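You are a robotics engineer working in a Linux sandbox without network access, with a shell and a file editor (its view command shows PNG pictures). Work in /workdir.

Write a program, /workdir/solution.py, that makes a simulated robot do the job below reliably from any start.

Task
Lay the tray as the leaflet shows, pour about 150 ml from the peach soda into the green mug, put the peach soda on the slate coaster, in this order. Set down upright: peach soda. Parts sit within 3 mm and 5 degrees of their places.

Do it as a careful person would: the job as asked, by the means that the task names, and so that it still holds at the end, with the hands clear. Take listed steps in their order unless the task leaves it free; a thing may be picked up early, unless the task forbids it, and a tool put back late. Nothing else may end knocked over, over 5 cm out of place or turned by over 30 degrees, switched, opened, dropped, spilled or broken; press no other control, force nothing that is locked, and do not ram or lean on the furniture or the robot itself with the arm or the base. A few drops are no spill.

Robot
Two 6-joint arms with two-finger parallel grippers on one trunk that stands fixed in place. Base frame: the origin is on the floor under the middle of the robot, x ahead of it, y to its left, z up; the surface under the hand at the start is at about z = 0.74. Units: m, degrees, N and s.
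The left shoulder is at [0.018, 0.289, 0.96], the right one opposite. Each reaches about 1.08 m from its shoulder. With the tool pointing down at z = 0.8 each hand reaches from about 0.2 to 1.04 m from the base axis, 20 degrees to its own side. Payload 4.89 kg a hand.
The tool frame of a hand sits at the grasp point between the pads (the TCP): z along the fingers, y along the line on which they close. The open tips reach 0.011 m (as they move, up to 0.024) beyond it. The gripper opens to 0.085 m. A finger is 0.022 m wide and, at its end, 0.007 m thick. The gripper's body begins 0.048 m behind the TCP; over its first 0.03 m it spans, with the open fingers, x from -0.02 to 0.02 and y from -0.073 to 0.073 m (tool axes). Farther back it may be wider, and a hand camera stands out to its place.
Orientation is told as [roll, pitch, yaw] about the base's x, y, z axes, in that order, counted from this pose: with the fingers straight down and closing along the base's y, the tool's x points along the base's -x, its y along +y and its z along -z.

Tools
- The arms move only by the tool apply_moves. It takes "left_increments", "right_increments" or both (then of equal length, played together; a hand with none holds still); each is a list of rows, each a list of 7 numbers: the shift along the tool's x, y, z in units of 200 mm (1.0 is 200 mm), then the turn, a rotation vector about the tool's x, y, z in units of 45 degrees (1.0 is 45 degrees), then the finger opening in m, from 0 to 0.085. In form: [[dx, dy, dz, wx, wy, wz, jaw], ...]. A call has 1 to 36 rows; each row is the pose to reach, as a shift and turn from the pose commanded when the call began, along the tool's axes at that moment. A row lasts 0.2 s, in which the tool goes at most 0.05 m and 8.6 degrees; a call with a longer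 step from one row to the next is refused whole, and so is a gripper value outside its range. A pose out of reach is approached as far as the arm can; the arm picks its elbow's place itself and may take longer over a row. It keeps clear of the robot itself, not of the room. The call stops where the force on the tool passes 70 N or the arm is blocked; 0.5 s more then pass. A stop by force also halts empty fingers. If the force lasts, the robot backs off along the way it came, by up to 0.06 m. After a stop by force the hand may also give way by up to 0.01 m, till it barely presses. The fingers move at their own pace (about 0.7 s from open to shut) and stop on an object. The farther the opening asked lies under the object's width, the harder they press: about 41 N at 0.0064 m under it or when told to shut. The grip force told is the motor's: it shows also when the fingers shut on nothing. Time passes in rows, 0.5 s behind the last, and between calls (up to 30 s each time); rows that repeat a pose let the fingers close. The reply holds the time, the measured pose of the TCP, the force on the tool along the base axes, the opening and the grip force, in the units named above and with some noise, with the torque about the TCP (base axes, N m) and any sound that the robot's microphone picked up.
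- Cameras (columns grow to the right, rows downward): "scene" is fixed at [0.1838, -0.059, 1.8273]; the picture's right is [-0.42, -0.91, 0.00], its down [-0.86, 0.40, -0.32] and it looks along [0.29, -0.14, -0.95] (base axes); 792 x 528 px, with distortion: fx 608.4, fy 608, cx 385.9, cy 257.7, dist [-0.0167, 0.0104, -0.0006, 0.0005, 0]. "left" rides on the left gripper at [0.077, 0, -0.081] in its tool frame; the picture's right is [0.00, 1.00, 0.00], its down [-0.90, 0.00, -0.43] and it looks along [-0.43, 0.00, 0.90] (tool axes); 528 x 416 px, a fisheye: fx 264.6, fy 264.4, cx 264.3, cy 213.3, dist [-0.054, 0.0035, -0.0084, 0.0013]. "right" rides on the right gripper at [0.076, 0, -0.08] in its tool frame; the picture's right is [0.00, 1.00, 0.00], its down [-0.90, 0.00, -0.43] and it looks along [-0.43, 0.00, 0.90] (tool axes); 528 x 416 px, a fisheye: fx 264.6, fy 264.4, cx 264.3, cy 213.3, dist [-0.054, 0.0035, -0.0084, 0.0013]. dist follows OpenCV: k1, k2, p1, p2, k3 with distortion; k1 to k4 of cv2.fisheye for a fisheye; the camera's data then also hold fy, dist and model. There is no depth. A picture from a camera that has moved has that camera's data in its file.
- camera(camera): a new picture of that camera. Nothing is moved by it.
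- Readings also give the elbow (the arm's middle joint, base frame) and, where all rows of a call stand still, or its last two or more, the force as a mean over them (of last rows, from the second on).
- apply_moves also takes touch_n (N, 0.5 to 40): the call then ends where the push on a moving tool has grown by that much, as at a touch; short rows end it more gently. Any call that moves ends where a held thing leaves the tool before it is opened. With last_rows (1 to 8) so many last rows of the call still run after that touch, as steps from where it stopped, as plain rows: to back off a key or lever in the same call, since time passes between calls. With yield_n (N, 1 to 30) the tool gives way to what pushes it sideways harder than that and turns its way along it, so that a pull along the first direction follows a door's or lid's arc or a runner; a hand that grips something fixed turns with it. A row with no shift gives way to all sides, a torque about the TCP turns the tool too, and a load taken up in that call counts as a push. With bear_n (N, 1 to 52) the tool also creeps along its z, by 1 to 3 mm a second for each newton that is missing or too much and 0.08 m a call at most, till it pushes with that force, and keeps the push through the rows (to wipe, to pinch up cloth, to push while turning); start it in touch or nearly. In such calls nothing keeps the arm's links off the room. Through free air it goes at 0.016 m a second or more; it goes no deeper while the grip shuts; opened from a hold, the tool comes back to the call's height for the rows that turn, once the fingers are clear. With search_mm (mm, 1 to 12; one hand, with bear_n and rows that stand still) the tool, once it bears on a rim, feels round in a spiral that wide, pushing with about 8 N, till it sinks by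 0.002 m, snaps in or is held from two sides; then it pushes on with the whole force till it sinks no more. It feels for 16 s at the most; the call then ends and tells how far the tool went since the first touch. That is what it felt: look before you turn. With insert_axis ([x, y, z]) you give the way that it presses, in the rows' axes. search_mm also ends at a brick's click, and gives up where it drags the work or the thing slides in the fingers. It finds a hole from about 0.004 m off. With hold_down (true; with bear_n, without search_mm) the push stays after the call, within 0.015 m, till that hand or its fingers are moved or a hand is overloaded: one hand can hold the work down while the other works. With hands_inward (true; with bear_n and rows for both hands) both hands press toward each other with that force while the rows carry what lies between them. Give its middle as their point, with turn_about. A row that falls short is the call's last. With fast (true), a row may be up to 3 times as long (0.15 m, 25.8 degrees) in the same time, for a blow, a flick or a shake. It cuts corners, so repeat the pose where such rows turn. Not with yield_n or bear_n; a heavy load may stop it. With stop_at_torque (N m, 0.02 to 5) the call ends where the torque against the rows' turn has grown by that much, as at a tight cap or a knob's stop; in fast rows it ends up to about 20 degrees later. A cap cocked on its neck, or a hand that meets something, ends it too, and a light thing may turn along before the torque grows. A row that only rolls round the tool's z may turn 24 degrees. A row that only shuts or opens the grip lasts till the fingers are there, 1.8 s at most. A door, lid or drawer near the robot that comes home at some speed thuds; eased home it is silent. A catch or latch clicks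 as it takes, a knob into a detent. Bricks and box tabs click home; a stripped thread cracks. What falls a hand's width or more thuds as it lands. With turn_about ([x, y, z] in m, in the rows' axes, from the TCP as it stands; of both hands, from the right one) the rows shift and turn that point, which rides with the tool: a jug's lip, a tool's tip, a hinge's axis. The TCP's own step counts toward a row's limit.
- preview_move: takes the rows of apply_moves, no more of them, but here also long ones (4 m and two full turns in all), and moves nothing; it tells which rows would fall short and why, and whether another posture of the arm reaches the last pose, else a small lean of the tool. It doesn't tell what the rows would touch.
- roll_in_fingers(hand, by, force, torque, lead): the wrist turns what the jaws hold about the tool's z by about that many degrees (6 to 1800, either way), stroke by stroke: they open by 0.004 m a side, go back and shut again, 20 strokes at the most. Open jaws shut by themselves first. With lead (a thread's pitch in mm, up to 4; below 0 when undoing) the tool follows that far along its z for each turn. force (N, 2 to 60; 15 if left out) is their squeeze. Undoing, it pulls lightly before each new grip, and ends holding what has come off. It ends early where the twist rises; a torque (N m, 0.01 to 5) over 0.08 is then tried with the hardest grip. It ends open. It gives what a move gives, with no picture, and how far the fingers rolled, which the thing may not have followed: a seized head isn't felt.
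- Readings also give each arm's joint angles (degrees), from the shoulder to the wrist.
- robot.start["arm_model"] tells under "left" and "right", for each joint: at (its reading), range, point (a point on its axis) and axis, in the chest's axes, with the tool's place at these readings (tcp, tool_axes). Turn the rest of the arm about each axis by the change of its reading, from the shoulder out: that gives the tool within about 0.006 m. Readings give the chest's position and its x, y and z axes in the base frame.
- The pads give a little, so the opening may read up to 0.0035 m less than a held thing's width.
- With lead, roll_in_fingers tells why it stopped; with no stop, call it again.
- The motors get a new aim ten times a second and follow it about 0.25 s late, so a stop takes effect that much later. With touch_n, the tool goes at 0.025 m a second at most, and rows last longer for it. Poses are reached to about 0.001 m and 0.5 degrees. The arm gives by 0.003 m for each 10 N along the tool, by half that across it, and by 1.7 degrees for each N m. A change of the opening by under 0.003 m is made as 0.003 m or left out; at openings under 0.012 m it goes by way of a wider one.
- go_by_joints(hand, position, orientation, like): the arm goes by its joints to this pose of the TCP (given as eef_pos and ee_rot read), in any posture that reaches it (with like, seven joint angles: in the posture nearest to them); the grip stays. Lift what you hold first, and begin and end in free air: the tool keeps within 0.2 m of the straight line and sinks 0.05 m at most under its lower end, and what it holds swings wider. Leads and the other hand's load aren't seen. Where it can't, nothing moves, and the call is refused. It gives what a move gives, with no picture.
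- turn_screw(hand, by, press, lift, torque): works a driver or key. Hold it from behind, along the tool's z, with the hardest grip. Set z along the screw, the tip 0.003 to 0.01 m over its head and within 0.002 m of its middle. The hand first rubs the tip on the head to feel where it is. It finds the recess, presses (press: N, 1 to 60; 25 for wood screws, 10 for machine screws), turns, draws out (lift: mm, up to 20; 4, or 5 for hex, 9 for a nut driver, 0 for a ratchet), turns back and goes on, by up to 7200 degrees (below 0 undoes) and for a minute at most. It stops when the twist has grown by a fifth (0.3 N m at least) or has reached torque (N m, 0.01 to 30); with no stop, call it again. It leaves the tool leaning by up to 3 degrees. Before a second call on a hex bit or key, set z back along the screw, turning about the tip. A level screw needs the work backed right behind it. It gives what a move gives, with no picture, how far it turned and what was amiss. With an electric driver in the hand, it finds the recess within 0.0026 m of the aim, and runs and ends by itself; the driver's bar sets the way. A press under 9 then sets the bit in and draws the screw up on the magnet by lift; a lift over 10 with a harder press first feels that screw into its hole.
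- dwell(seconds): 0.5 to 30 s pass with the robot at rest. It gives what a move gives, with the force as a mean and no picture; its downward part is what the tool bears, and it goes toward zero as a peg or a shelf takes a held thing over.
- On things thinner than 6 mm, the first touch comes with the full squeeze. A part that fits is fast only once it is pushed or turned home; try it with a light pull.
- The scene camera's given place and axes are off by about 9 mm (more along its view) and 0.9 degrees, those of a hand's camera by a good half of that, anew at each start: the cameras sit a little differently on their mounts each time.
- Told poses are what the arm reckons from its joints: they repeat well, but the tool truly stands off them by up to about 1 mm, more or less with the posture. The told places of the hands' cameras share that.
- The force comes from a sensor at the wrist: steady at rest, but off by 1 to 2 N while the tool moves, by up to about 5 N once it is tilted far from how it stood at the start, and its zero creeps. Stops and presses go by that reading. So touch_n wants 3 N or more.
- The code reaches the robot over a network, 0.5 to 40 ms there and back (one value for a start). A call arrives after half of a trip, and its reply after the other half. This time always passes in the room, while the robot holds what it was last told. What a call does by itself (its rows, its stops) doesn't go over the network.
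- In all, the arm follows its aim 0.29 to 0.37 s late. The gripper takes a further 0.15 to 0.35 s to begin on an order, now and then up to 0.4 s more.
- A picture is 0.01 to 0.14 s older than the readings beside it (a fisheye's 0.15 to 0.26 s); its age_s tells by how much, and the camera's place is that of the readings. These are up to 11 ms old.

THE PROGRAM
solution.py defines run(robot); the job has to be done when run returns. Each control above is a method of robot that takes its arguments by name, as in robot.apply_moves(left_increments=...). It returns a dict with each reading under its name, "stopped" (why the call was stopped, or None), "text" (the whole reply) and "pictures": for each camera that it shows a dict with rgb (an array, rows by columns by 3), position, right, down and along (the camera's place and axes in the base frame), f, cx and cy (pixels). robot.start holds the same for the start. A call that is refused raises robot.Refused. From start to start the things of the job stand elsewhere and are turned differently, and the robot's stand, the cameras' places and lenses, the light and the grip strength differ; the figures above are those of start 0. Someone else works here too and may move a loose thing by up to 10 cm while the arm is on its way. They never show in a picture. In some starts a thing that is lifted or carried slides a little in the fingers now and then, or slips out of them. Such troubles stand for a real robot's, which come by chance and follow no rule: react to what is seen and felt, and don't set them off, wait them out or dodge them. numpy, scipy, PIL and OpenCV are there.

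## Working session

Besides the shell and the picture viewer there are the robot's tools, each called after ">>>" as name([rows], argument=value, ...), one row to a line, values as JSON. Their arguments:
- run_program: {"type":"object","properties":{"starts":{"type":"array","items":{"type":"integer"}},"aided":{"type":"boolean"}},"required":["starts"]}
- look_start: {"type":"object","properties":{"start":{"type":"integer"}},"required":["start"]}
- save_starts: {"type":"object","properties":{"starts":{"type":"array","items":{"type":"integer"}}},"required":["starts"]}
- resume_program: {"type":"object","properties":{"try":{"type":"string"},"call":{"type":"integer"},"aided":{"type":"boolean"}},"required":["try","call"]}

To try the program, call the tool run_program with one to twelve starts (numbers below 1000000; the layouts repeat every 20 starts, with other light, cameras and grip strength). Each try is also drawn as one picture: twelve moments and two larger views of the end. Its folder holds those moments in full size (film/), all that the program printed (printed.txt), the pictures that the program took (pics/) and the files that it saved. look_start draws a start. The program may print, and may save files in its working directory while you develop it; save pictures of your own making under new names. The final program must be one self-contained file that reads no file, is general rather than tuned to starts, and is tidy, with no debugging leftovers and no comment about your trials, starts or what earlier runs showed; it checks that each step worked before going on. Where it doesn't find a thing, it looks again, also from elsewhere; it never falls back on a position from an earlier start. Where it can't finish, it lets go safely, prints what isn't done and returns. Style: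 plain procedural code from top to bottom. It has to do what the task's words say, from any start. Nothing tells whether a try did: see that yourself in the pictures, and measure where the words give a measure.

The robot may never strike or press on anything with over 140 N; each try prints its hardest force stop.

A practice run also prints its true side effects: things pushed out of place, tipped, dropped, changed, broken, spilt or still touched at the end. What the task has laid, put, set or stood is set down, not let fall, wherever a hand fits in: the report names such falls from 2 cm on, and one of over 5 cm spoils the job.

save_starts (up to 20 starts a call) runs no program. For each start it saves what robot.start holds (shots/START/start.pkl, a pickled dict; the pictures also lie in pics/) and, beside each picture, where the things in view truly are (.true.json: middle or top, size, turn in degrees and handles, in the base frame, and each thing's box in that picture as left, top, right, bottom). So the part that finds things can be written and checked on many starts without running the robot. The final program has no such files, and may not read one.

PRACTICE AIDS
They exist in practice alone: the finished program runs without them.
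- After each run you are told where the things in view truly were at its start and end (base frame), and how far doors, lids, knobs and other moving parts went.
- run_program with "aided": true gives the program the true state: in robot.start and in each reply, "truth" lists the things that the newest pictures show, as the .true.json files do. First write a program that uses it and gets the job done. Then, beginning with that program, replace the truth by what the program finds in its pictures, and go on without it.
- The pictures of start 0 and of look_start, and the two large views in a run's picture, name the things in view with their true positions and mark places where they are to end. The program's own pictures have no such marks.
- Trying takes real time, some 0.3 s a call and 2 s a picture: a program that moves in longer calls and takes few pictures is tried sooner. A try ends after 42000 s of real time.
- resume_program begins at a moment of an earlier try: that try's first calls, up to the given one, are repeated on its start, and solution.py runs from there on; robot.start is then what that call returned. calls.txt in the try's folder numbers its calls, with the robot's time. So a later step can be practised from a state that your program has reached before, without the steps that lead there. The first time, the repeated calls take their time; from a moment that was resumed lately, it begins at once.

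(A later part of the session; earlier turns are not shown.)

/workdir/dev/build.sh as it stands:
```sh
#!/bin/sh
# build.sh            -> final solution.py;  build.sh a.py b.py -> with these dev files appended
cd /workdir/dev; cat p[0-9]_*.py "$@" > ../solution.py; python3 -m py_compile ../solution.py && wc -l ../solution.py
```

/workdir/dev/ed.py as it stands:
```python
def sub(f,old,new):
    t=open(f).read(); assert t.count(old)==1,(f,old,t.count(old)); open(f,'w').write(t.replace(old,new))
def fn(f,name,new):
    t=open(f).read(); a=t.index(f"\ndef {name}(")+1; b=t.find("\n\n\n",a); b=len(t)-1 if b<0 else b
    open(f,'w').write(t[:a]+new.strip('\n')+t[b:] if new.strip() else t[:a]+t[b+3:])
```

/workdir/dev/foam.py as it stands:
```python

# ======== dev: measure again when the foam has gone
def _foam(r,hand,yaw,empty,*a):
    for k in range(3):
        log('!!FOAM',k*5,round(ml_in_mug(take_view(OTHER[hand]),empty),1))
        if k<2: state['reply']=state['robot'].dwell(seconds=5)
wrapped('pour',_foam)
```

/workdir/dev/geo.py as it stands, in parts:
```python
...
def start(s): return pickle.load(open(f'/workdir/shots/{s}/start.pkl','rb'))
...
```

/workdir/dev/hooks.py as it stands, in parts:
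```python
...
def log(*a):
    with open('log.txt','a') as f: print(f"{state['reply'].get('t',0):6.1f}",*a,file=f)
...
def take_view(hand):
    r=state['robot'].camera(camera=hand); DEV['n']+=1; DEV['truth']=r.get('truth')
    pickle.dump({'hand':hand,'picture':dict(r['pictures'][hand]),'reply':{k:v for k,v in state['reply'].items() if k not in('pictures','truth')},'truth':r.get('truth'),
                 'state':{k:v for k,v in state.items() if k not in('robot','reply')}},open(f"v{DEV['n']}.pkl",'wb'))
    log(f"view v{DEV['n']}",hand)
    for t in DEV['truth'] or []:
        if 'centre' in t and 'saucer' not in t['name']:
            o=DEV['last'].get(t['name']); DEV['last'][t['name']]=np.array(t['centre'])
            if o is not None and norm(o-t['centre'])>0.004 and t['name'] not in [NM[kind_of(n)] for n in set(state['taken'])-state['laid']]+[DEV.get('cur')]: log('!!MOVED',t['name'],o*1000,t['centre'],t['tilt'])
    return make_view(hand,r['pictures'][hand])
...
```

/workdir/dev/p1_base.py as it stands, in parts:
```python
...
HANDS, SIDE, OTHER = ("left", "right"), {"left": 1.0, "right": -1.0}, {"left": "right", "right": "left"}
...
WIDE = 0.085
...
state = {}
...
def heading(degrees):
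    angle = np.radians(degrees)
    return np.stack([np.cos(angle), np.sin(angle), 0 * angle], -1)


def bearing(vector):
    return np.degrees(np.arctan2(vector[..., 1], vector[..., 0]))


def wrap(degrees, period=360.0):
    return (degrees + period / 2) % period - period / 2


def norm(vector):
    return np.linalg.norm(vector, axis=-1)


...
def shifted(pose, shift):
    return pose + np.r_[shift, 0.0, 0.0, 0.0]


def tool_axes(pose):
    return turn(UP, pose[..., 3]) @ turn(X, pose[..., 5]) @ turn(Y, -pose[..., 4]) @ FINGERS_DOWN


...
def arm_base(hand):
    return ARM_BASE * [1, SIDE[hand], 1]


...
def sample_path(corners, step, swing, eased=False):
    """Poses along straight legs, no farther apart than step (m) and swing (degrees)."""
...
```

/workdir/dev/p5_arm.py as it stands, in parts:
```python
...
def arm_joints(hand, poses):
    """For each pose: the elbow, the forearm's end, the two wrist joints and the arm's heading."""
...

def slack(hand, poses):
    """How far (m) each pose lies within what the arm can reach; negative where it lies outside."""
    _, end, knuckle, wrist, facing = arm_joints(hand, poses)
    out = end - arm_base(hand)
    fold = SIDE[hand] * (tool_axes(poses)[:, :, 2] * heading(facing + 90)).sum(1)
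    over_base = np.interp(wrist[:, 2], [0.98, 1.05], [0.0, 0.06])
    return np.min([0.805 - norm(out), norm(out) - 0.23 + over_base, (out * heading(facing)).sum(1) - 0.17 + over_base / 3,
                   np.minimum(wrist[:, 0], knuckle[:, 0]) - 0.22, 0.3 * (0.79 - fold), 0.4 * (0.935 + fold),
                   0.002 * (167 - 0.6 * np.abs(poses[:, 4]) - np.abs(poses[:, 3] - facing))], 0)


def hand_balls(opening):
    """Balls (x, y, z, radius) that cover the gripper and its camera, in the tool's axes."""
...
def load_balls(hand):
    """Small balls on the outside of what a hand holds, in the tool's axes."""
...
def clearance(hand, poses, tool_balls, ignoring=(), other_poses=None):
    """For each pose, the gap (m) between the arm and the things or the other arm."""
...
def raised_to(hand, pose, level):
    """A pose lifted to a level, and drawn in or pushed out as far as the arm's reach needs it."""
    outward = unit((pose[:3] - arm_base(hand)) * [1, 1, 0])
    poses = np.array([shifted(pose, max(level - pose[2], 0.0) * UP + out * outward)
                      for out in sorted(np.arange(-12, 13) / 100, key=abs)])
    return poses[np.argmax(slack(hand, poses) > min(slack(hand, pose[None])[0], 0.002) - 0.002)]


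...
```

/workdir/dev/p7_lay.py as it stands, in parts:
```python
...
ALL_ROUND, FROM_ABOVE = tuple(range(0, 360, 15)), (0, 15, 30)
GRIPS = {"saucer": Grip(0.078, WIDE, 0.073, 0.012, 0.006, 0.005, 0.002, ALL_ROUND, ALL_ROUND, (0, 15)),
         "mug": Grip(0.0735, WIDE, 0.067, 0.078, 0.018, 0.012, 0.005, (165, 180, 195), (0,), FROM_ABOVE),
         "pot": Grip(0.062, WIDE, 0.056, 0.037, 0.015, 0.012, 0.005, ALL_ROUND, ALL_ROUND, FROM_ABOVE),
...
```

```bash
cd /workdir/dev; export OMP_NUM_THREADS=1; cat > e1.py <<'E'
from ed import *
fn('p5_arm.py','route','''
def plain_ways(ends):
    for up, over in ends:
        yield [up, over]
        for ahead in (-0.08, 0.1):
            yield [up, shifted((up + over) / 2, ahead * X), over]


def detours(ends):
    """Ever wider ways with two bends."""
    chance = np.random.default_rng(0)
    for spread in np.linspace(0.3, 1.0, 2000):
        up, over = ends[chance.integers(len(ends))]
        bends = np.outer([0.25, 0.75], over - up) + spread * chance.normal(0, [0.2, 0.2, 0, 30, 0, 0], (2, 6))
        yield [up, *(up + bends), over]


def route(hand, start, goal):
    """Corners of the lowest clear way up, across and down to a goal."""
    balls = np.r_[hand_balls(WIDE if hand not in state["load"] else state["jaw"][hand]), load_balls(hand)]
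    least = min(slack(hand, np.array([start, goal])).min(), 0.0) - 0.005
    ends = [(raised_to(hand, start, level), raised_to(hand, goal, level))
            for level in max(start[2], goal[2]) + np.arange(0.0, 0.36, 0.02)]
    best, best_room = None, 0.003
    for ways in (plain_ways(ends), detours(ends)):
        for way in ways:
            across = np.r_[way[0][None], sample_path(way, 0.02, 8)]
            room = clearance(hand, across, balls).min() if slack(hand, across).min() > least else 0.0
            if room > best_room:
                best, best_room = [*way, goal], room
            if room > 0.025:
                break
        if best:
            return best
    raise RuntimeError(f"there is no clear way for the {hand} hand")
''')
sub('p7_lay.py',"(165, 180, 195), (0,), FROM_ABOVE)","(165, 180, 195), (0,), (*FROM_ABOVE, -20))")
E
python3 e1.py; python3 t_plan.py 0 12 > /tmp/o1 & python3 t_plan.py 1 12 > /tmp/o2; wait; sort /tmp/o1 /tmp/o2 | tr -s ' ';  python3 t_plan.py 1 | grep -E "^(28|34|30)"
```

```text
21 FAIL bottle [ 0.45 -0.39 0.85 -110.77 65. 0. ] [ 0.57 -0.03 0.95 50. 65. 0. ] sl [ 6.89 153.13] cl [77.47 87.94] 2s
24 FAIL mug no grip [1. 0.33 0.74] 0s
24 FAIL mug no grip [1. 0.42 0.74] 0s
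24 FAIL mug no grip [1.01 0.37 0.74] 0s
24 FAIL mug no grip [1.01 0.41 0.74] 0s
25 FAIL bottle [ 0.43 -0.34 0.85 -101.88 65. 0. ] [ 0.57 0.12 0.95 50. 65. 0. ] sl [ 7.37 171.75] cl [92.12 87.94] 3s
27 FAIL bottle [ 0.36 -0.56 0.85 -138.75 65. 0. ] [ 0.47 -0.03 0.95 50. 65. 0. ] sl [ 7.43 63.35] cl [150.99 87.94] 3s
27 FAIL bottle [ 0.39 -0.57 0.85 -138.87 65. 0. ] [ 0.47 -0.03 0.95 50. 65. 0. ] sl [ 6.2 63.35] cl [131.44 87.94] 2s
27 FAIL bottle [ 0.4 -0.46 0.85 -120.61 65. 0. ] [ 0.47 -0.03 0.95 50. 65. 0. ] sl [ 8.37 63.35] cl [96.3 87.94] 3s
27 FAIL bottle [ 0.45 -0.47 0.85 -122.37 65. 0. ] [ 0.47 -0.03 0.95 50. 65. 0. ] sl [ 6.62 63.35] cl [89.54 87.94] 3s
27 FAIL bottle no grip [ 0.36 -0.55 0.74] 2s
28 FAIL bottle [ 0.38 -0.39 0.85 -106.24 65. 0. ] [ 0.47 0.07 0.95 50. 65. 0. ] sl [ 4.82 72.33] cl [66.56 87.94] 3s
28 FAIL bottle [ 0.37 -0.23 0.85 -82.69 65. 0. ] [ 0.47 0.07 0.95 50. 65. 0. ] sl [ 8.43 72.33] cl [81.68 87.94] 2s
28 FAIL bottle [ 0.38 -0.34 0.85 -98.76 65. -0. ] [ 0.47 0.07 0.95 50. 65. 0. ] sl [ 6.42 72.33] cl [91.05 87.94] 3s
30 FAIL bottle [ 0.44 -0.4 0.85 -111.56 65. 0. ] [ 0.47 0.02 0.95 50. 65. 0. ] sl [ 6.82 68.34] cl [82.92 87.94] 2s
30 FAIL bottle [ 0.45 -0.38 0.85 -108.88 65. 0. ] [ 0.47 0.02 0.95 50. 65. 0. ] sl [ 8.13 68.34] cl [72.88 87.94] 2s
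30 FAIL bottle [ 0.42 -0.33 0.85 -99.78 65. 0. ] [ 0.47 0.02 0.95 50. 65. 0. ] sl [ 5.82 68.34] cl [46.34 87.94] 3s
34 FAIL bottle [ 0.42 -0.4 0.85 -108.2 65. 0. ] [ 0.57 0.02 0.95 50. 65. 0. ] sl [ 2.62 165.03] cl [137.54 87.94] 2s
39 FAIL bottle [ 0.39 -0.22 0.85 -84.59 65. 0. ] [ 0.62 0.12 0.95 50. 65. 0. ] sl [ 8.84 210.88] cl [195.59 87.94] 3s
39 FAIL bottle [ 0.39 -0.25 0.85 -85.45 65. 0. ] [ 0.62 0.12 0.95 50. 65. 0. ] sl [ 3.89 210.88] cl [210.71 87.94] 3s
28 FAIL bottle [  0.38  -0.29   0.85 -90.    65.     0.  ] [ 0.47  0.07  0.95 50.   65.    0.  ] sl [ 4.84 72.33] cl [80.46 87.94] 2s
30 | bott r65 75>-15 c1,0 z97 pour 50 z97 w110[ 4.  11.  21.1] 2s
34 | bott r65 60>0 c1,0 z97 pour 50 z97 w110[ 4.  11.  21.1] 2s
```

```bash
cd /workdir/dev; export OMP_NUM_THREADS=1; cat > e1.py <<'E'
from ed import *
fn('p5_arm.py','slack','''
def slack(hand, poses):
    """How far (m) each pose lies within what the arm can reach; negative where it lies outside."""
    _, end, knuckle, wrist, facing = arm_joints(hand, poses)
    out, along = end - arm_base(hand), tool_axes(poses)[:, :, 2]
    outward = np.minimum(SIDE[hand] * wrap(bearing(along) - facing), 90)
    fold = norm(along[:, :2]) * np.sin(np.radians(outward))
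    over_base = np.interp(wrist[:, 2], [0.98, 1.05], [0.0, 0.06])
    return np.min([0.805 - norm(out), norm(out) - 0.23 + over_base, (out * heading(facing)).sum(1) - 0.17 + over_base / 3,
                   np.minimum(wrist[:, 0], knuckle[:, 0]) - 0.22, 0.3 * (0.79 - fold), 0.4 * (0.935 + fold),
                   0.002 * (167 - 0.6 * np.abs(poses[:, 4]) - np.abs(poses[:, 3] - facing))], 0)
''')
sub('p7_lay.py',"(*FROM_ABOVE, -20))","FROM_ABOVE)")
E
python3 e1.py; python3 t_plan.py 0 16 > /tmp/o1 & python3 t_plan.py 1 16 > /tmp/o2; wait; sort /tmp/o1 /tmp/o2 | tr -s ' ';  python3 t_plan.py 1 | grep -E "^(28|34|30)|FAIL"; python3 t_plan.py 0 | grep FAIL
```

```text
24 FAIL mug no grip [1. 0.33 0.74] 0s
24 FAIL mug no grip [1. 0.42 0.74] 0s
24 FAIL mug no grip [1.01 0.37 0.74] 0s
24 FAIL mug no grip [1.01 0.41 0.74] 0s
27 FAIL bottle no grip [ 0.36 -0.55 0.74] 2s
27 FAIL bottle no grip [ 0.36 -0.56 0.74] 2s
27 FAIL bottle no grip [ 0.38 -0.58 0.74] 2s
27 FAIL bottle no grip [ 0.4 -0.46 0.74] 2s
27 FAIL bottle no grip [ 0.4 -0.58 0.74] 2s
27 FAIL bottle no grip [ 0.41 -0.56 0.74] 2s
29 FAIL lid no grip [ 1. -0.17 0.74] 1s
28 | bott l65 -75>-30 c0,0 z97v pour -55 z97 w110[  4.  -11.   21.1] 2s
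30 | bott r65 75>-15 c1,0 z97 pour 50 z97 w110[ 4.  11.  21.1] 2s
34 | bott r65 60>0 c1,0 z97 pour 50 z97 w110[ 4.  11.  21.1] 2s
```

```bash
cd /workdir/dev; ./build.sh hooks.py foam.py; python3 -m pyflakes ../solution.py 2>/dev/null | head
```

```text
1681 ../solution.py
```

>>> run_program(starts=[69,70,71,72,73,74,75,76,77,88], aided=true)

```text
start 69: the program ran to its end; ended at 600 s after 345 calls; force stops 0; side effects: none; picture: runs/016_start69/film.png
truly, at the start (base frame, m): cork saucer middle [0.648, 0.286, 0.748], turned -101.0 degrees; cork saucer middle [0.698, -0.229, 0.748], turned 125.0 degrees; green mug middle [0.75, 0.432, 0.784], turned 105.0 degrees; lime slice middle [0.534, 0.463, 0.78], turned 17.0 degrees; olive pot middle [0.557, -0.014, 0.765], turned -97.0 degrees; olive pot lid middle [0.909, -0.202, 0.756], turned -121.0 degrees; steel straw middle [0.847, 0.257, 0.826], turned -101.0 degrees; stirrer middle [0.867, 0.355, 0.816], turned -101.0 degrees; olive pick middle [0.857, 0.306, 0.792], turned -101.0 degrees; peach soda middle [0.653, -0.349, 0.847], turned -41.0 degrees; slate coaster top [0.887, -0.338, 0.748], turned -79.0 degrees; garnish dish middle [0.568, 0.473, 0.76], turned -73.0 degrees
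truly, at the end (base frame, m): cork saucer middle [0.722, 0.122, 0.757], turned -85.0 degrees; cork saucer middle [0.723, -0.021, 0.757], turned 141.0 degrees; green mug middle [0.722, 0.139, 0.797], turned 90.0 degrees; lime slice middle [0.757, 0.122, 0.841], turned 0.0 degrees; olive pot middle [0.724, -0.022, 0.778], turned -95.0 degrees; olive pot lid middle [0.724, -0.022, 0.811], turned -124.0 degrees; steel straw middle [0.801, 0.181, 0.835], turned -90.0 degrees; stirrer middle [0.801, 0.05, 0.825], turned 179.0 degrees; olive pick middle [0.802, -0.078, 0.802], turned -135.0 degrees; peach soda middle [0.886, -0.338, 0.855], turned -34.0 degrees; slate coaster top [0.887, -0.338, 0.748], turned -79.0 degrees
About 152 ml are in the mug.
Stopped, as the bottle was not found. Not done: put the bottle on the coaster.

start 70: the program ran to its end; ended at 405 s after 254 calls; force stops 0; side effects: none; picture: runs/016_start70/film.png
truly, at the start (base frame, m): cork saucer middle [0.369, 0.151, 0.748], turned 154.0 degrees; cork saucer middle [0.347, -0.059, 0.748], turned -174.0 degrees; green mug middle [0.387, 0.266, 0.784], turned -2.0 degrees; lime slice middle [0.374, 0.364, 0.78], turned 36.0 degrees; olive pot middle [0.476, -0.429, 0.765], turned 44.0 degrees; olive pot lid middle [0.579, -0.257, 0.756], turned 28.0 degrees; steel straw middle [0.671, 0.245, 0.826], turned -73.0 degrees; stirrer middle [0.643, 0.341, 0.816], turned -73.0 degrees; olive pick middle [0.657, 0.293, 0.792], turned -73.0 degrees; peach soda middle [0.477, -0.317, 0.847], turned -68.0 degrees; slate coaster top [0.619, -0.387, 0.748], turned -69.0 degrees; slate coaster middle [0.619, -0.387, 0.744], turned -69.0 degrees
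truly, at the end (base frame, m): cork saucer middle [0.522, 0.073, 0.757], turned 125.0 degrees; cork saucer middle [0.524, -0.072, 0.757], turned -161.0 degrees; green mug middle [0.522, 0.09, 0.797], turned 89.0 degrees; lime slice middle [0.556, 0.073, 0.841], turned 0.0 degrees; olive pot middle [0.524, -0.072, 0.778], turned 14.0 degrees; olive pot lid middle [0.524, -0.072, 0.811], turned 99.0 degrees; steel straw middle [0.601, 0.13, 0.835], turned -90.0 degrees; stirrer middle [0.601, 0.0, 0.825], turned -45.0 degrees; olive pick middle [0.601, -0.129, 0.801], turned -105.0 degrees; peach soda middle [0.619, -0.387, 0.855], turned -156.0 degrees; slate coaster top [0.619, -0.387, 0.748], turned -69.0 degrees; bottle cap middle [0.363, -0.464, 0.748], turned 174.0 degrees
About 148 ml are in the mug.
The tray is laid, the soda is poured and the bottle stands on the coaster.

start 71: the program ran to its end; ended at 433 s after 276 calls; force stops 0; side effects: none; picture: runs/016_start71/film.png
truly, at the start (base frame, m): cork saucer middle [0.562, 0.312, 0.748], turned 47.0 degrees; cork saucer middle [0.462, -0.203, 0.748], turned 170.0 degrees; green mug middle [0.867, 0.396, 0.784], turned 60.0 degrees; lime slice middle [0.475, 0.493, 0.78], turned -29.0 degrees; olive pot middle [0.654, -0.227, 0.765], turned -43.0 degrees; olive pot lid middle [0.511, -0.412, 0.756], turned -64.0 degrees; steel straw middle [0.661, 0.3, 0.826], turned -91.0 degrees; stirrer middle [0.662, 0.4, 0.816], turned -91.0 degrees; olive pick middle [0.661, 0.35, 0.792], turned -91.0 degrees; peach soda middle [0.467, 0.07, 0.847], turned -53.0 degrees; slate coaster top [0.69, -0.359, 0.748], turned 162.0 degrees; bottle cap middle [0.571, -0.294, 0.748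], turned -164.0 degrees
truly, at the end (base frame, m): cork saucer middle [0.623, 0.121, 0.757], turned 17.0 degrees; cork saucer middle [0.622, -0.023, 0.757], turned -174.0 degrees; green mug middle [0.621, 0.14, 0.797], turned 91.0 degrees; lime slice middle [0.656, 0.123, 0.841], turned 0.0 degrees; olive pot middle [0.622, -0.023, 0.778], turned -36.0 degrees; olive pot lid middle [0.622, -0.024, 0.811], turned -34.0 degrees; steel straw middle [0.701, 0.18, 0.835], turned -105.0 degrees; stirrer middle [0.701, 0.049, 0.825], turned 180.0 degrees; olive pick middle [0.7, -0.08, 0.801], turned -120.0 degrees; peach soda middle [0.691, -0.359, 0.855], turned -101.0 degrees; slate coaster top [0.69, -0.359, 0.748], turned 162.0 degrees; garnish dish middle [0.506, 0.476, 0.76], turned -119.0 degrees
About 150 ml are in the mug.
The tray is laid, the soda is poured and the bottle stands on the coaster.

start 72: the program ran to its end; ended at 595 s after 333 calls; force stops 0; side effects: none; picture: runs/016_start72/film.png
truly, at the start (base frame, m): cork saucer middle [0.622, 0.633, 0.748], turned -175.0 degrees; cork saucer middle [0.508, 0.143, 0.748], turned -69.0 degrees; green mug middle [0.668, 0.407, 0.784], turned 138.0 degrees; lime slice middle [0.484, 0.477, 0.78], turned -24.0 degrees; olive pot middle [0.491, -0.096, 0.765], turned 96.0 degrees; olive pot lid middle [0.702, -0.066, 0.756], turned 101.0 degrees; steel straw middle [0.878, 0.391, 0.826], turned -94.0 degrees; stirrer middle [0.886, 0.49, 0.816], turned -94.0 degrees; olive pick middle [0.882, 0.441, 0.792], turned -94.0 degrees; peach soda middle [0.543, -0.282, 0.847], turned 59.0 degrees; slate coaster top [0.704, -0.237, 0.748], turned -56.0 degrees
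truly, at the end (base frame, m): cork saucer middle [0.674, 0.221, 0.757], turned -175.0 degrees; cork saucer middle [0.674, 0.079, 0.757], turned -98.0 degrees; green mug middle [0.673, 0.24, 0.797], turned 90.0 degrees; lime slice middle [0.708, 0.222, 0.841], turned 0.0 degrees; olive pot middle [0.675, 0.078, 0.778], turned 96.0 degrees; olive pot lid middle [0.675, 0.079, 0.811], turned 176.0 degrees; steel straw middle [0.752, 0.28, 0.835], turned -75.0 degrees; stirrer middle [0.751, 0.15, 0.825], turned 180.0 degrees; olive pick middle [0.751, 0.02, 0.801], turned -120.0 degrees; peach soda middle [0.702, -0.236, 0.855], turned 79.0 degrees; slate coaster top [0.704, -0.237, 0.748], turned -56.0 degrees; short slat middle [0.495, -0.89, 0.765], turned -90.0 degrees; short slat middle [0.555, -0.89, 0.765], turned -90.0 degrees; garnish dish middle [0.517, 0.463, 0.76], turned -114.0 degrees
The right saucer slipped out of the fingers.
About 152 ml are in the mug.
Stopped, as the bottle was not found. Not done: put the bottle on the coaster.

start 73: the program ran to its end; ended at 541 s after 313 calls; force stops 0; side effects: none; picture: runs/016_start73/film.png
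truly, at the start (base frame, m): cork saucer middle [0.496, 0.312, 0.748], turned 175.0 degrees; cork saucer middle [0.455, -0.048, 0.748], turned -4.0 degrees; green mug middle [0.625, 0.389, 0.784], turned 76.0 degrees; lime slice middle [0.468, 0.423, 0.78], turned 21.0 degrees; olive pot middle [0.593, -0.192, 0.765], turned -171.0 degrees; olive pot lid middle [0.771, -0.246, 0.756], turned -90.0 degrees; steel straw middle [0.745, 0.293, 0.826], turned -87.0 degrees; stirrer middle [0.74, 0.393, 0.816], turned -87.0 degrees; olive pick middle [0.742, 0.343, 0.792], turned -87.0 degrees; peach soda middle [0.546, -0.37, 0.847], turned -175.0 degrees; slate coaster top [0.704, -0.363, 0.748], turned -96.0 degrees
truly, at the end (base frame, m): cork saucer middle [0.624, 0.122, 0.757], turned 100.0 degrees; cork saucer middle [0.623, -0.022, 0.757], turned -5.0 degrees; green mug middle [0.622, 0.14, 0.797], turned 90.0 degrees; lime slice middle [0.657, 0.123, 0.841], turned 0.0 degrees; olive pot middle [0.622, -0.022, 0.778], turned -145.0 degrees; olive pot lid middle [0.623, -0.022, 0.811], turned -75.0 degrees; steel straw middle [0.701, 0.18, 0.835], turned -50.0 degrees; stirrer middle [0.701, 0.05, 0.825], turned -180.0 degrees; olive pick middle [0.701, -0.08, 0.801], turned -107.0 degrees; peach soda middle [0.704, -0.363, 0.855], turned -138.0 degrees; slate coaster top [0.704, -0.363, 0.748], turned -96.0 degrees
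About 148 ml are in the mug.
Stopped, as the bottle was not found. Not done: put the bottle on the coaster.

start 74: the program ran to its end; ended at 522 s after 300 calls; force stops 0; side effects: none; picture: runs/016_start74/film.png
truly, at the start (base frame, m): cork saucer middle [0.473, 0.14, 0.748], turned 52.0 degrees; cork saucer middle [0.477, -0.255, 0.748], turned 17.0 degrees; green mug middle [0.642, 0.314, 0.784], turned 107.0 degrees; lime slice middle [0.438, 0.402, 0.78], turned -1.0 degrees; olive pot middle [0.583, -0.251, 0.765], turned -121.0 degrees; olive pot lid middle [0.775, -0.222, 0.756], turned 139.0 degrees; steel straw middle [0.755, 0.25, 0.826], turned -117.0 degrees; stirrer middle [0.8, 0.339, 0.816], turned -117.0 degrees; olive pick middle [0.777, 0.295, 0.792], turned -117.0 degrees; peach soda middle [0.462, -0.409, 0.847], turned -12.0 degrees; slate coaster top [0.713, -0.381, 0.748], turned 101.0 degrees; garnish dish middle [0.473, 0.401, 0.76], turned -91.0 degrees; slate coaster middle [0.713, -0.381, 0.744], turned 101.0 degrees; straw block middle [0.777, 0.295, 0.758], turned -117.0 degrees; drinks tray middle [0.64, 0.0, 0.76], turned -90.0 degrees
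truly, at the end (base frame, m): cork saucer middle [0.623, 0.072, 0.757], turned 37.0 degrees; cork saucer middle [0.623, -0.073, 0.757], turned 17.0 degrees; green mug middle [0.623, 0.089, 0.797], turned 90.0 degrees; lime slice middle [0.658, 0.071, 0.841], turned 0.0 degrees; olive pot middle [0.623, -0.072, 0.778], turned -106.0 degrees; olive pot lid middle [0.623, -0.072, 0.811], turned 166.0 degrees; steel straw middle [0.701, 0.129, 0.835], turned -135.0 degrees; stirrer middle [0.701, -0.001, 0.825], turned 180.0 degrees; olive pick middle [0.701, -0.131, 0.801], turned -150.0 degrees; peach soda middle [0.714, -0.381, 0.855], turned -75.0 degrees; slate coaster top [0.713, -0.381, 0.748], turned 101.0 degrees; bottle cap middle [0.465, -0.494, 0.748], turned 163.0 degrees
About 151 ml are in the mug.
Stopped, as the bottle was not found. Not done: put the bottle on the coaster.

start 75: the program ran to its end; ended at 412 s after 253 calls; force stops 0; side effects: none; picture: runs/016_start75/film.png
truly, at the start (base frame, m): cork saucer middle [0.561, 0.116, 0.748], turned 70.0 degrees; cork saucer middle [0.573, -0.213, 0.748], turned -1.0 degrees; green mug middle [0.693, 0.273, 0.784], turned 151.0 degrees; lime slice middle [0.52, 0.354, 0.78], turned -9.0 degrees; olive pot middle [0.546, -0.368, 0.765], turned 10.0 degrees; olive pot lid middle [0.839, -0.222, 0.756], turned -149.0 degrees; steel straw middle [0.857, 0.214, 0.826], turned -59.0 degrees; stirrer middle [0.805, 0.3, 0.816], turned -59.0 degrees; olive pick middle [0.831, 0.257, 0.792], turned -59.0 degrees; peach soda middle [0.775, -0.458, 0.847], turned -81.0 degrees; slate coaster top [0.688, -0.279, 0.748], turned -93.0 degrees; slate coaster middle [0.688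, -0.279, 0.744], turned -93.0 degrees; bottle cap middle [0.685, -0.459, 0.748], turned 169.0 degrees; garnish dish middle [0.555, 0.348, 0.76], turned -99.0 degrees
truly, at the end (base frame, m): cork saucer middle [0.723, 0.072, 0.757], turned 70.0 degrees; cork saucer middle [0.722, -0.073, 0.757], turned 0.0 degrees; green mug middle [0.723, 0.088, 0.797], turned 91.0 degrees; lime slice middle [0.757, 0.071, 0.841], turned 0.0 degrees; olive pot middle [0.722, -0.073, 0.778], turned 51.0 degrees; olive pot lid middle [0.723, -0.074, 0.811], turned -87.0 degrees; steel straw middle [0.801, 0.13, 0.835], turned -76.0 degrees; stirrer middle [0.801, 0.0, 0.826], turned -46.0 degrees; olive pick middle [0.801, -0.13, 0.801], turned -90.0 degrees; peach soda middle [0.688, -0.279, 0.855], turned -64.0 degrees; slate coaster top [0.688, -0.279, 0.748], turned -93.0 degrees
About 147 ml are in the mug.
The tray is laid, the soda is poured and the bottle stands on the coaster.

start 76: the program ran to its end; ended at 635 s after 365 calls; force stops 0; side effects: none; picture: runs/016_start76/film.png
truly, at the start (base frame, m): cork saucer middle [0.743, 0.361, 0.748], turned -4.0 degrees; cork saucer middle [0.509, 0.089, 0.748], turned -167.0 degrees; green mug middle [0.71, 0.545, 0.784], turned -135.0 degrees; lime slice middle [0.468, 0.455, 0.78], turned -10.0 degrees; olive pot middle [0.647, -0.187, 0.765], turned 144.0 degrees; olive pot lid middle [0.746, -0.166, 0.756], turned 71.0 degrees; steel straw middle [0.849, 0.365, 0.826], turned -105.0 degrees; stirrer middle [0.875, 0.461, 0.816], turned -105.0 degrees; olive pick middle [0.862, 0.413, 0.792], turned -105.0 degrees; peach soda middle [0.635, -0.333, 0.847], turned -170.0 degrees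; slate coaster top [0.84, -0.301, 0.748], turned -87.0 degrees; bottle cap middle [0.542, -0.369, 0.748], turned 171.0 degrees
truly, at the end (base frame, m): cork saucer middle [0.672, 0.028, 0.757], turned -178.0 degrees; green mug middle [0.674, 0.19, 0.797], turned 90.0 degrees; lime slice middle [0.708, 0.173, 0.841], turned 0.0 degrees; olive pot middle [0.674, 0.028, 0.778], turned 144.0 degrees; olive pot lid middle [0.673, 0.028, 0.811], turned 74.0 degrees; steel straw middle [0.75, 0.23, 0.835], turned -75.0 degrees; stirrer middle [0.751, 0.1, 0.825], turned 180.0 degrees; olive pick middle [0.751, -0.03, 0.801], turned -139.0 degrees; peach soda middle [0.839, -0.298, 0.855], turned -164.0 degrees; slate coaster top [0.84, -0.301, 0.748], turned -87.0 degrees; short slat middle [0.495, -0.94, 0.765], turned -90.0 degrees
The left saucer slipped out of the fingers.
About 150 ml are in the mug.
Stopped, as the bottle was not found. Not done: put the bottle on the coaster.

start 77: the program ran to its end; ended at 577 s after 302 calls; force stops 0; side effects: none; picture: runs/016_start77/film.png
truly, at the start (base frame, m): cork saucer middle [0.729, 0.447, 0.748], turned 86.0 degrees; cork saucer middle [0.518, -0.159, 0.748], turned 135.0 degrees; green mug middle [0.555, 0.332, 0.784], turned 98.0 degrees; lime slice middle [0.491, 0.473, 0.78], turned 15.0 degrees; olive pot middle [0.522, 0.011, 0.765], turned -83.0 degrees; olive pot lid middle [0.846, -0.24, 0.756], turned -6.0 degrees; steel straw middle [0.852, 0.284, 0.826], turned -78.0 degrees; stirrer middle [0.831, 0.381, 0.816], turned -78.0 degrees; olive pick middle [0.841, 0.332, 0.792], turned -78.0 degrees; peach soda middle [0.711, -0.184, 0.847], turned 114.0 degrees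; slate coaster top [0.692, -0.333, 0.748], turned -86.0 degrees; garnish dish middle [0.525, 0.482, 0.76], turned -75.0 degrees
truly, at the end (base frame, m): cork saucer middle [0.673, 0.173, 0.757], turned 41.0 degrees; cork saucer middle [0.673, 0.028, 0.757], turned 150.0 degrees; green mug middle [0.673, 0.19, 0.797], turned 90.0 degrees; lime slice middle [0.708, 0.173, 0.841], turned 0.0 degrees; olive pot middle [0.673, 0.028, 0.778], turned -89.0 degrees; olive pot lid middle [0.673, 0.027, 0.811], turned 14.0 degrees; steel straw middle [0.751, 0.23, 0.835], turned -45.0 degrees; stirrer middle [0.751, 0.1, 0.825], turned -30.0 degrees; olive pick middle [0.75, -0.031, 0.802], turned -90.0 degrees; peach soda middle [0.693, -0.331, 0.855], turned 104.0 degrees; slate coaster top [0.692, -0.333, 0.748], turned -86.0 degrees; short slat middle [0.495, -0.94, 0.765], turned -90.0 degrees; garnish dish middle [0.525, 0.482, 0.76], turned -75.0 degrees
About 146 ml are in the mug.
Stopped, as the bottle was not found. Not done: put the bottle on the coaster.

start 88: the program ran to its end; ended at 413 s after 268 calls; force stops 0; side effects: none; picture: runs/016_start88/film.png
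truly, at the start (base frame, m): cork saucer middle [0.661, 0.484, 0.748], turned -9.0 degrees; cork saucer middle [0.366, -0.151, 0.748], turned 125.0 degrees; green mug middle [0.37, 0.212, 0.784], turned 105.0 degrees; lime slice middle [0.415, 0.339, 0.78], turned 29.0 degrees; olive pot middle [0.609, -0.183, 0.765], turned 120.0 degrees; olive pot lid middle [0.653, -0.342, 0.756], turned 175.0 degrees; steel straw middle [0.604, 0.27, 0.826], turned -62.0 degrees; stirrer middle [0.556, 0.358, 0.816], turned -62.0 degrees; olive pick middle [0.58, 0.314, 0.792], turned -62.0 degrees; peach soda middle [0.377, -0.294, 0.847], turned 45.0 degrees; slate coaster top [0.522, -0.358, 0.748], turned 83.0 degrees; drinks tray middle [0.54, 0.05, 0.76], turned -90.0 degrees; straw block middle [0.58, 0.314, 0.758], turned -62.0 degrees
truly, at the end (base frame, m): cork saucer middle [0.523, 0.123, 0.757], turned -55.0 degrees; cork saucer middle [0.522, -0.021, 0.757], turned 126.0 degrees; green mug middle [0.522, 0.139, 0.797], turned 90.0 degrees; lime slice middle [0.556, 0.122, 0.841], turned 0.0 degrees; olive pot middle [0.522, -0.021, 0.778], turned 150.0 degrees; olive pot lid middle [0.523, -0.021, 0.811], turned -140.0 degrees; steel straw middle [0.604, 0.18, 0.835], turned -75.0 degrees; stirrer middle [0.601, 0.05, 0.825], turned -45.0 degrees; olive pick middle [0.6, -0.08, 0.801], turned -90.0 degrees; peach soda middle [0.523, -0.359, 0.855], turned 78.0 degrees; slate coaster top [0.522, -0.358, 0.748], turned 83.0 degrees; short slat middle [0.345, -0.99, 0.765], turned -90.0 degrees; short slat middle [0.405, -0.99, 0.765], turned -90.0 degrees; bottle cap middle [0.359, -0.418, 0.748], turned 164.0 degrees
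About 148 ml are in the mug.
The tray is laid, the soda is poured and the bottle stands on the coaster.
```

```bash
cd /workdir/runs; for d in 016*; do echo "== $d"; grep '!!' $d/log.txt | grep -v "fallen bottle" | grep -v FOAM| cut -c1-170 | tr -s ' '; grep FOAM $d/log.txt | awk '{printf "%s ", $4}'; echo; done
```

```text
== 016_start69
 130.2 !!SITS NOT mug 0.63 [-1.9 -0.4 0.3] tilt 0.0
 244.5 !!NOT there straw q 0.44 [847.1 257.9 826. ] tilt 0.5 yaw -11.2 | err [ 0.1 0.9 -0. ] ttilt 0
 294.6 !!SITS NOT stirrer 1.01 [-0. 0.1 0. ] tilt 2.5
 332.1 !!SITS NOT pick 0.64 [0. 0.1 0. ] tilt 2.2
 423.8 !!NOT there bottle q 0.35 [ 885.3 -336.9 855. ] tilt 0.0 yaw 0.2 | err [-0.7 1.1 0. ] ttilt 0
154.3 156.4 152.2 
== 016_start70
153.5 59.5 147.8 
== 016_start71
 226.0 !!NOT there straw q 0.44 [660.6 299.3 826. ] tilt 0.6 yaw -0.8 | err [-0.4 -0.7 -0. ] ttilt 0
 248.9 !!NOT there straw q 0.44 [700.1 178.9 835. ] tilt 0.0 yaw 0.0 | err [ 0.1 -1.1 -0. ] ttilt 1
 251.2 !!fallen straw 1 [702.3 179.3 827.1] tilt 0.0 yaw 19.1 | err [ 2.3 -0.7 -7.9] ttilt 1
 266.0 !!fallen straw 3 [697.6 179.7 837.7] tilt 0.0 yaw 60.7 | err [-2.4 -0.3 2.7] ttilt 1
 266.0 !!SITS NOT straw 0.87 [-2.5 0.7 2.7] tilt 0.0
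 331.0 !!SITS NOT pick 0.76 [0.1 0. 0. ] tilt 2.6
152.3 150.5 151.1 
== 016_start72
 49.3 !!MOVED short slat [ 495. -890. 765.] [0.555, -0.89, 0.765] 0
 50.8 !!MOVED short slat [ 555. -890. 765.] [0.495, -0.89, 0.765] 0
 50.8 !!MOVED short slat [ 495. -890. 765.] [0.555, -0.89, 0.765] 0
 61.8 !!MOVED short slat [ 555. -890. 765.] [0.495, -0.89, 0.765] 0
 90.8 !!SLID right saucer [35.3 59.5 60.1] ttilt 0
 90.8 move right off [-64.1 25. 20.2] F [-0.3 1. -0.4] !!stopped in row 5 (right hand): the held thing left the tool; the commanded pose is now the measured one
 94.2 !!fallen right saucer 1 [544.7 128.8 753.9] tilt 0.0 yaw 0.0 | err [-0.3 -1.2 5.9] ttilt 0
 106.8 !!MOVED short slat [ 495. -890. 765.] [0.555, -0.89, 0.765] 0
 111.5 !!MOVED short slat [ 555. -890. 765.] [0.495, -0.89, 0.765] 0
 111.5 !!MOVED short slat [ 495. -890. 765.] [0.555, -0.89, 0.765] 0
 116.2 !!MOVED short slat [ 555. -890. 765.] [0.495, -0.89, 0.765] 0
 116.2 !!MOVED short slat [ 495. -890. 765.] [0.555, -0.89, 0.765] 0
 116.2 !!fallen right saucer 3 [545.8 130.3 749.5] tilt 0.0 yaw 0.0 | err [0.8 0.3 1.5] ttilt 0
 122.2 !!MOVED short slat [ 555. -890. 765.] [0.495, -0.89, 0.765] 0
 122.2 !!MOVED short slat [ 495. -890. 765.] [0.555, -0.89, 0.765] 0
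 123.7 !!MOVED short slat [ 555. -890. 765.] [0.495, -0.89, 0.765] 0
 123.7 !!MOVED short slat [ 495. -890. 765.] [0.555, -0.89, 0.765] 0
 132.7 !!MOVED short slat [ 555. -890. 765.] [0.495, -0.89, 0.765] 0
 143.3 !!MOVED short slat [ 495. -890. 765.] [0.555, -0.89, 0.765] 0
 144.8 !!MOVED short slat [ 555. -890. 765.] [0.495, -0.89, 0.765] 0
 144.8 !!MOVED short slat [ 495. -890. 765.] [0.555, -0.89, 0.765] 0
 155.2 !!MOVED short slat [ 555. -890. 765.] [0.495, -0.89, 0.765] 0
 205.2 !!MOVED short slat [ 495. -890. 765.] [0.555, -0.89, 0.765] 0
 206.7 !!MOVED short slat [ 555. -890. 765.] [0.495, -0.89, 0.765] 0
 206.7 !!MOVED short slat [ 495. -890. 765.] [0.555, -0.89, 0.765] 0
 217.3 !!MOVED short slat [ 555. -890. 765.] [0.495, -0.89, 0.765] 0
 251.4 !!MOVED short slat [ 495. -890. 765.] [0.555, -0.89, 0.765] 0
 255.2 !!MOVED short slat [ 555. -890. 765.] [0.495, -0.89, 0.765] 0
 255.2 !!MOVED short slat [ 495. -890. 765.] [0.555, -0.89, 0.765] 0
 256.7 !!MOVED short slat [ 555. -890. 765.] [0.495, -0.89, 0.765] 0
 276.8 !!SITS NOT straw 0.85 [-0. -0. 0.] tilt 1.8
 295.0 !!MOVED short slat [ 495. -890. 765.] [0.555, -0.89, 0.765] 0
 296.5 !!MOVED short slat [ 555. -890. 765.] [0.495, -0.89, 0.765] 0
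 296.5 !!MOVED short slat [ 495. -890. 765.] [0.555, -0.89, 0.765] 0
 308.1 !!MOVED short slat [ 555. -890. 765.] [0.495, -0.89, 0.765] 0
 308.1 !!MOVED short slat [ 495. -890. 765.] [0.555, -0.89, 0.765] 0
 314.3 !!SLID stirrer [ 1.2 -1.5 0.7] ttilt 0
 317.9 !!MOVED short slat [ 555. -890. 765.] [0.495, -0.89, 0.765] 0
 317.9 !!MOVED short slat [ 495. -890. 765.] [0.555, -0.89, 0.765] 0
 321.3 !!MOVED short slat [ 555. -890. 765.] [0.495, -0.89, 0.765] 0
 335.1 !!MOVED short slat [ 495. -890. 765.] [0.555, -0.89, 0.765] 0
 344.6 !!MOVED short slat [ 555. -890. 765.] [0.495, -0.89, 0.765] 0
 344.6 !!MOVED short slat [ 495. -890. 765.] [0.555, -0.89, 0.765] 0
 435.1 !!NOT there bottle q 0.34 [ 700.8 -236.5 855. ] tilt 0.0 yaw -0.1 | err [-1.2 -0.5 0. ] ttilt 0
 444.8 !!MOVED short slat [ 555. -890. 765.] [0.495, -0.89, 0.765] 0
 444.8 !!MOVED short slat [ 495. -890. 765.] [0.555, -0.89, 0.765] 0
 475.9 !!MOVED short slat [ 555. -890. 765.] [0.495, -0.89, 0.765] 0
 475.9 !!MOVED short slat [ 495. -890. 765.] [0.555, -0.89, 0.765] 0
 528.3 !!MOVED short slat [ 555. -890. 765.] [0.495, -0.89, 0.765] 0
 528.3 !!MOVED short slat [ 495. -890. 765.] [0.555, -0.89, 0.765] 0
 563.0 !!MOVED short slat [ 555. -890. 765.] [0.495, -0.89, 0.765] 0
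 563.0 !!MOVED short slat [ 495. -890. 765.] [0.555, -0.89, 0.765] 0
154.6 151.1 152.4 
== 016_start73
 257.2 !!SITS NOT stirrer 0.89 [-0.1 -0.5 0. ] tilt 2.5
 385.1 !!NOT there bottle q 0.38 [ 703.2 -362.1 855. ] tilt 0.0 yaw -0.0 | err [-0.8 0.9 0. ] ttilt 0
149.0 146.2 147.3 
== 016_start74
 344.2 !!SLID bottle [ 4.7 0.2 -3.8] ttilt 12
 366.1 !!NOT there bottle q 0.39 [ 712. -381.5 855. ] tilt 0.0 yaw 0.1 | err [-2. -0.5 0. ] ttilt 0
154.0 152.4 151.0 
== 016_start75
 275.9 !!SITS NOT stirrer 1.16 [ 0. -0.1 0. ] tilt 2.8
152.4 149.3 146.8 
== 016_start76
 60.7 !!SLID left saucer [ 1.9 0.7 25.6] ttilt 5
 60.7 move left off [ 0.3 0.1 -0.8] F [ 0.4 -0.2 0.1] !!stopped in row 13 (left hand): the held thing left the tool; the commanded pose is now the measured one
 64.1 !!fallen left saucer 1 [672.6 174.6 760.7] tilt 0.0 yaw 0.0 | err [ 0.6 -1.4 0.7] ttilt 5
 78.5 !!fallen left saucer 3 [672.4 175. 760.9] tilt 0.0 yaw 0.0 | err [ 0.4 -1. 0.9] ttilt 5
 123.5 !!SITS NOT left saucer 0.61 [-0.3 -1.8 0.4] tilt 0.0
 174.2 !!MOVED green mug [710. 545. 784.] [0.646, 0.511, 0.784] 0
 174.2 !!NOT there mug q 0.05 [710.9 544.9 784. ] tilt 0.0 yaw -134.2 | err [64.9 33.9 0. ] ttilt 0 tyaw -137.0
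 340.2 !!SLID pick [0.5 0. 3.6] ttilt 0
 439.2 !!NOT there bottle q 0.38 [ 838.7 -298.4 855. ] tilt 0.0 yaw -0.3 | err [-0.3 -0.4 0. ] ttilt 0
153.7 150.7 150.6 
== 016_start77
 399.4 !!NOT there bottle q 0.38 [ 690.7 -331.8 855. ] tilt 0.0 yaw -0.1 | err [-2.3 -0.8 0. ] ttilt 0
149.0 146.3 146.0 
== 016_start88
 72.8 !!MOVED short slat [ 345. -990. 765.] [0.405, -0.99, 0.765] 0
 74.3 !!MOVED short slat [ 405. -990. 765.] [0.345, -0.99, 0.765] 0
 74.3 !!MOVED short slat [ 345. -990. 765.] [0.405, -0.99, 0.765] 0
 225.9 !!SITS NOT straw 1.19 [0. 0. 0.] tilt 2.6
 241.9 !!MOVED short slat [ 405. -990. 765.] [0.345, -0.99, 0.765] 0
 254.9 !!MOVED short slat [ 345. -990. 765.] [0.405, -0.99, 0.765] 0
 264.5 !!MOVED steel straw [600. 181. 835.] [0.604, 0.18, 0.835] 3
 294.7 !!MOVED short slat [ 405. -990. 765.] [0.345, -0.99, 0.765] 0
 294.7 !!MOVED short slat [ 345. -990. 765.] [0.405, -0.99, 0.765] 0
 296.4 !!MOVED short slat [ 405. -990. 765.] [0.345, -0.99, 0.765] 0
 296.4 !!MOVED short slat [ 345. -990. 765.] [0.405, -0.99, 0.765] 0
 407.2 !!MOVED short slat [ 405. -990. 765.] [0.345, -0.99, 0.765] 0
 407.2 !!MOVED short slat [ 345. -990. 765.] [0.405, -0.99, 0.765] 0
1.0 1.7 1.0 151.0 148.0 149.3 
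```

```bash
cd /workdir/runs; sed -i "s/and 'saucer' not in t\['name'\]:/and 'saucer' not in t['name'] and 'slat' not in t['name']:/" ../dev/hooks.py; cat > ../dev/t_pour.py <<'E'
import glob,re,sys
for d in sorted(glob.glob('/workdir/runs/'+sys.argv[1])):
    out=d[-2:]+':';tilt=0;v=0;t0=None
    for l in open(d+'/log.txt'):
        p=l.split()
        if p[1]=='tilt': tilt=float(p[2])
        if p[1]=='view': v=p[2]
        if p[1]=='ML' and float(p[2])>0:
            out+=f" {tilt:.0f}°{float(p[2]):.0f}"+(f'({v})' if not t0 or len(sys.argv)>2 else ''); t0=t0 or float(p[0])
            if tilt>56: t1=float(p[0])
    print(out,f'{t1-t0:.0f}s' if t0 else '')
E
python3 ../dev/t_pour.py '016*'; python3 ../dev/t_pour.py '016*88' v | cut -c1-300; python3 ../dev/t_pour.py '016*70' v | rev | cut -c1-120 | rev; grep -n -A22 "SITS NOT straw" 016_start88/log.txt | grep -v slat | cut -c1-150 | tr -s ' '
```

```text
69: 84°41(v75) 85°18 86°26 88°49 89°76 90°96 90°118 91°129 91°138 91°146 92°155 55°154 55°156 55°152 55°152 9s
70: 86°59(v72) 87°52 88°57 90°119 90°122 90°124 91°135 92°146 55°154 55°60 55°148 55°148 6s
71: 82°22(v74) 83°26 84°48 84°66 85°82 86°96 87°109 88°125 88°138 88°146 89°151 55°152 55°150 55°151 55°150 9s
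72: 86°42(v77) 87°8 88°46 89°52 90°70 92°85 92°93 93°122 94°136 94°143 94°153 55°155 55°151 55°152 55°152 9s
73: 88°18(v73) 89°49 90°78 91°100 91°121 91°135 92°141 92°144 92°151 55°149 55°146 55°147 55°148 7s
74: 82°14(v66) 83°26 84°47 85°65 85°83 86°100 87°112 88°129 88°138 88°145 89°153 55°154 55°152 55°151 55°151 9s
75: 82°17(v67) 83°19 84°40 85°63 86°80 86°93 87°109 88°125 88°136 88°144 89°151 55°152 55°149 55°147 55°147 9s
76: 82°9(v78) 83°20 84°32 85°56 86°70 87°88 88°102 88°123 88°134 89°144 89°147 90°152 55°154 55°151 55°151 55°150 10s
77: 84°45(v68) 85°51 86°66 87°93 87°106 88°115 89°138 89°146 55°149 55°146 55°146 55°146 8s
88: 82°175(v67) 55°1 55°2 55°1 55°1 55°4 79°1 81°2 83°21 84°24 85°42 86°65 87°83 88°99 89°116 89°129 90°140 90°147 91°154 55°151 55°148 55°149 55°148 38s
88: 82°175(v67) 55°1(v68) 55°2(v69) 55°1(v70) 55°1(v71) 55°4(v72) 79°1(v74) 81°2(v76) 83°21(v78) 84°24(v80) 85°42(v82) 86°65(v84) 87°83(v86) 88°99(v88) 89°116(v90) 89°129(v92) 90°140(v94) 90°147(v96) 91°154(v98) 55°151(v99) 55°148(v100) 55°149(v101) 55°148(v102) 38s
176: 225.9 !!SITS NOT straw 1.19 [0. 0. 0.] tilt 2.6
177- 225.9 route left 3 z 0.993 to [600.1 180.3 967. -89.9 0. 0. ]
178- 232.4 move left off [ 0.1 -0.1 0.2] F [ 0.5 -0.5 0.1] 
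179- 234.2 jaw left 6.0 7.5 N 34.0
180- 235.7 jaw left 12.0 11.6 N 0.0
181- 237.1 jaw left 35.0 35.7 N 0.0
182- 239.0 view v37 left
183- 239.0 there tray q 0.86 [539. 50.1 759.6] tilt 0.0 yaw 0.2 | err [-1. 0.1 -0.4] ttilt 0
184- 239.0 there straw q 0.62 [599.2 179.9 834.1] tilt 0.4 yaw 0.2 | err [-0.8 -1.1 -0.9] ttilt 0
185- 239.0 SITS straw 0.18 [-0. 0. 0.] tilt 0.4
186- 239.0 plan stirrer 1 ('left', 0, 285)
187- 239.0 route left 3 z 0.972 to [555.4 357.6 972. -46.6 0. 0. ]
188- 241.9 view v38 left
190- 241.9 there stirrer q 0.85 [555.6 357.6 816.5] tilt 0.6 yaw 28.4 | err [-0.4 -0.4 0.5] ttilt 0
191- 243.5 view v39 left
192- 243.5 there stirrer q 0.78 [555.5 357.5 816.5] tilt 0.5 yaw 28.3 | err [-0.5 -0.5 0.5] ttilt 0
193- 246.4 move left off [-0.4 0.4 0.3] F [ 0. -0.2 0.2] 
194- 249.1 jaw left 13.0 17.7 N 16.5
195- 250.5 route left 4 z 1.026 to [600.6 49.9 946.3 -29.8 0.5 0. ]
196- 254.9 view v40 left
198- 254.9 load stirrer q 0.78 d [0. 0. 0.] [599.9 49.9 875.4] tilt 0.1 yaw -30.2 | err [-1.1 -0.1 0.4] ttilt 1bash: rev: command not found
bash: rev: command not found
Exception ignored on flushing sys.stdout:
BrokenPipeError: [Errno 32] Broken pipe
```

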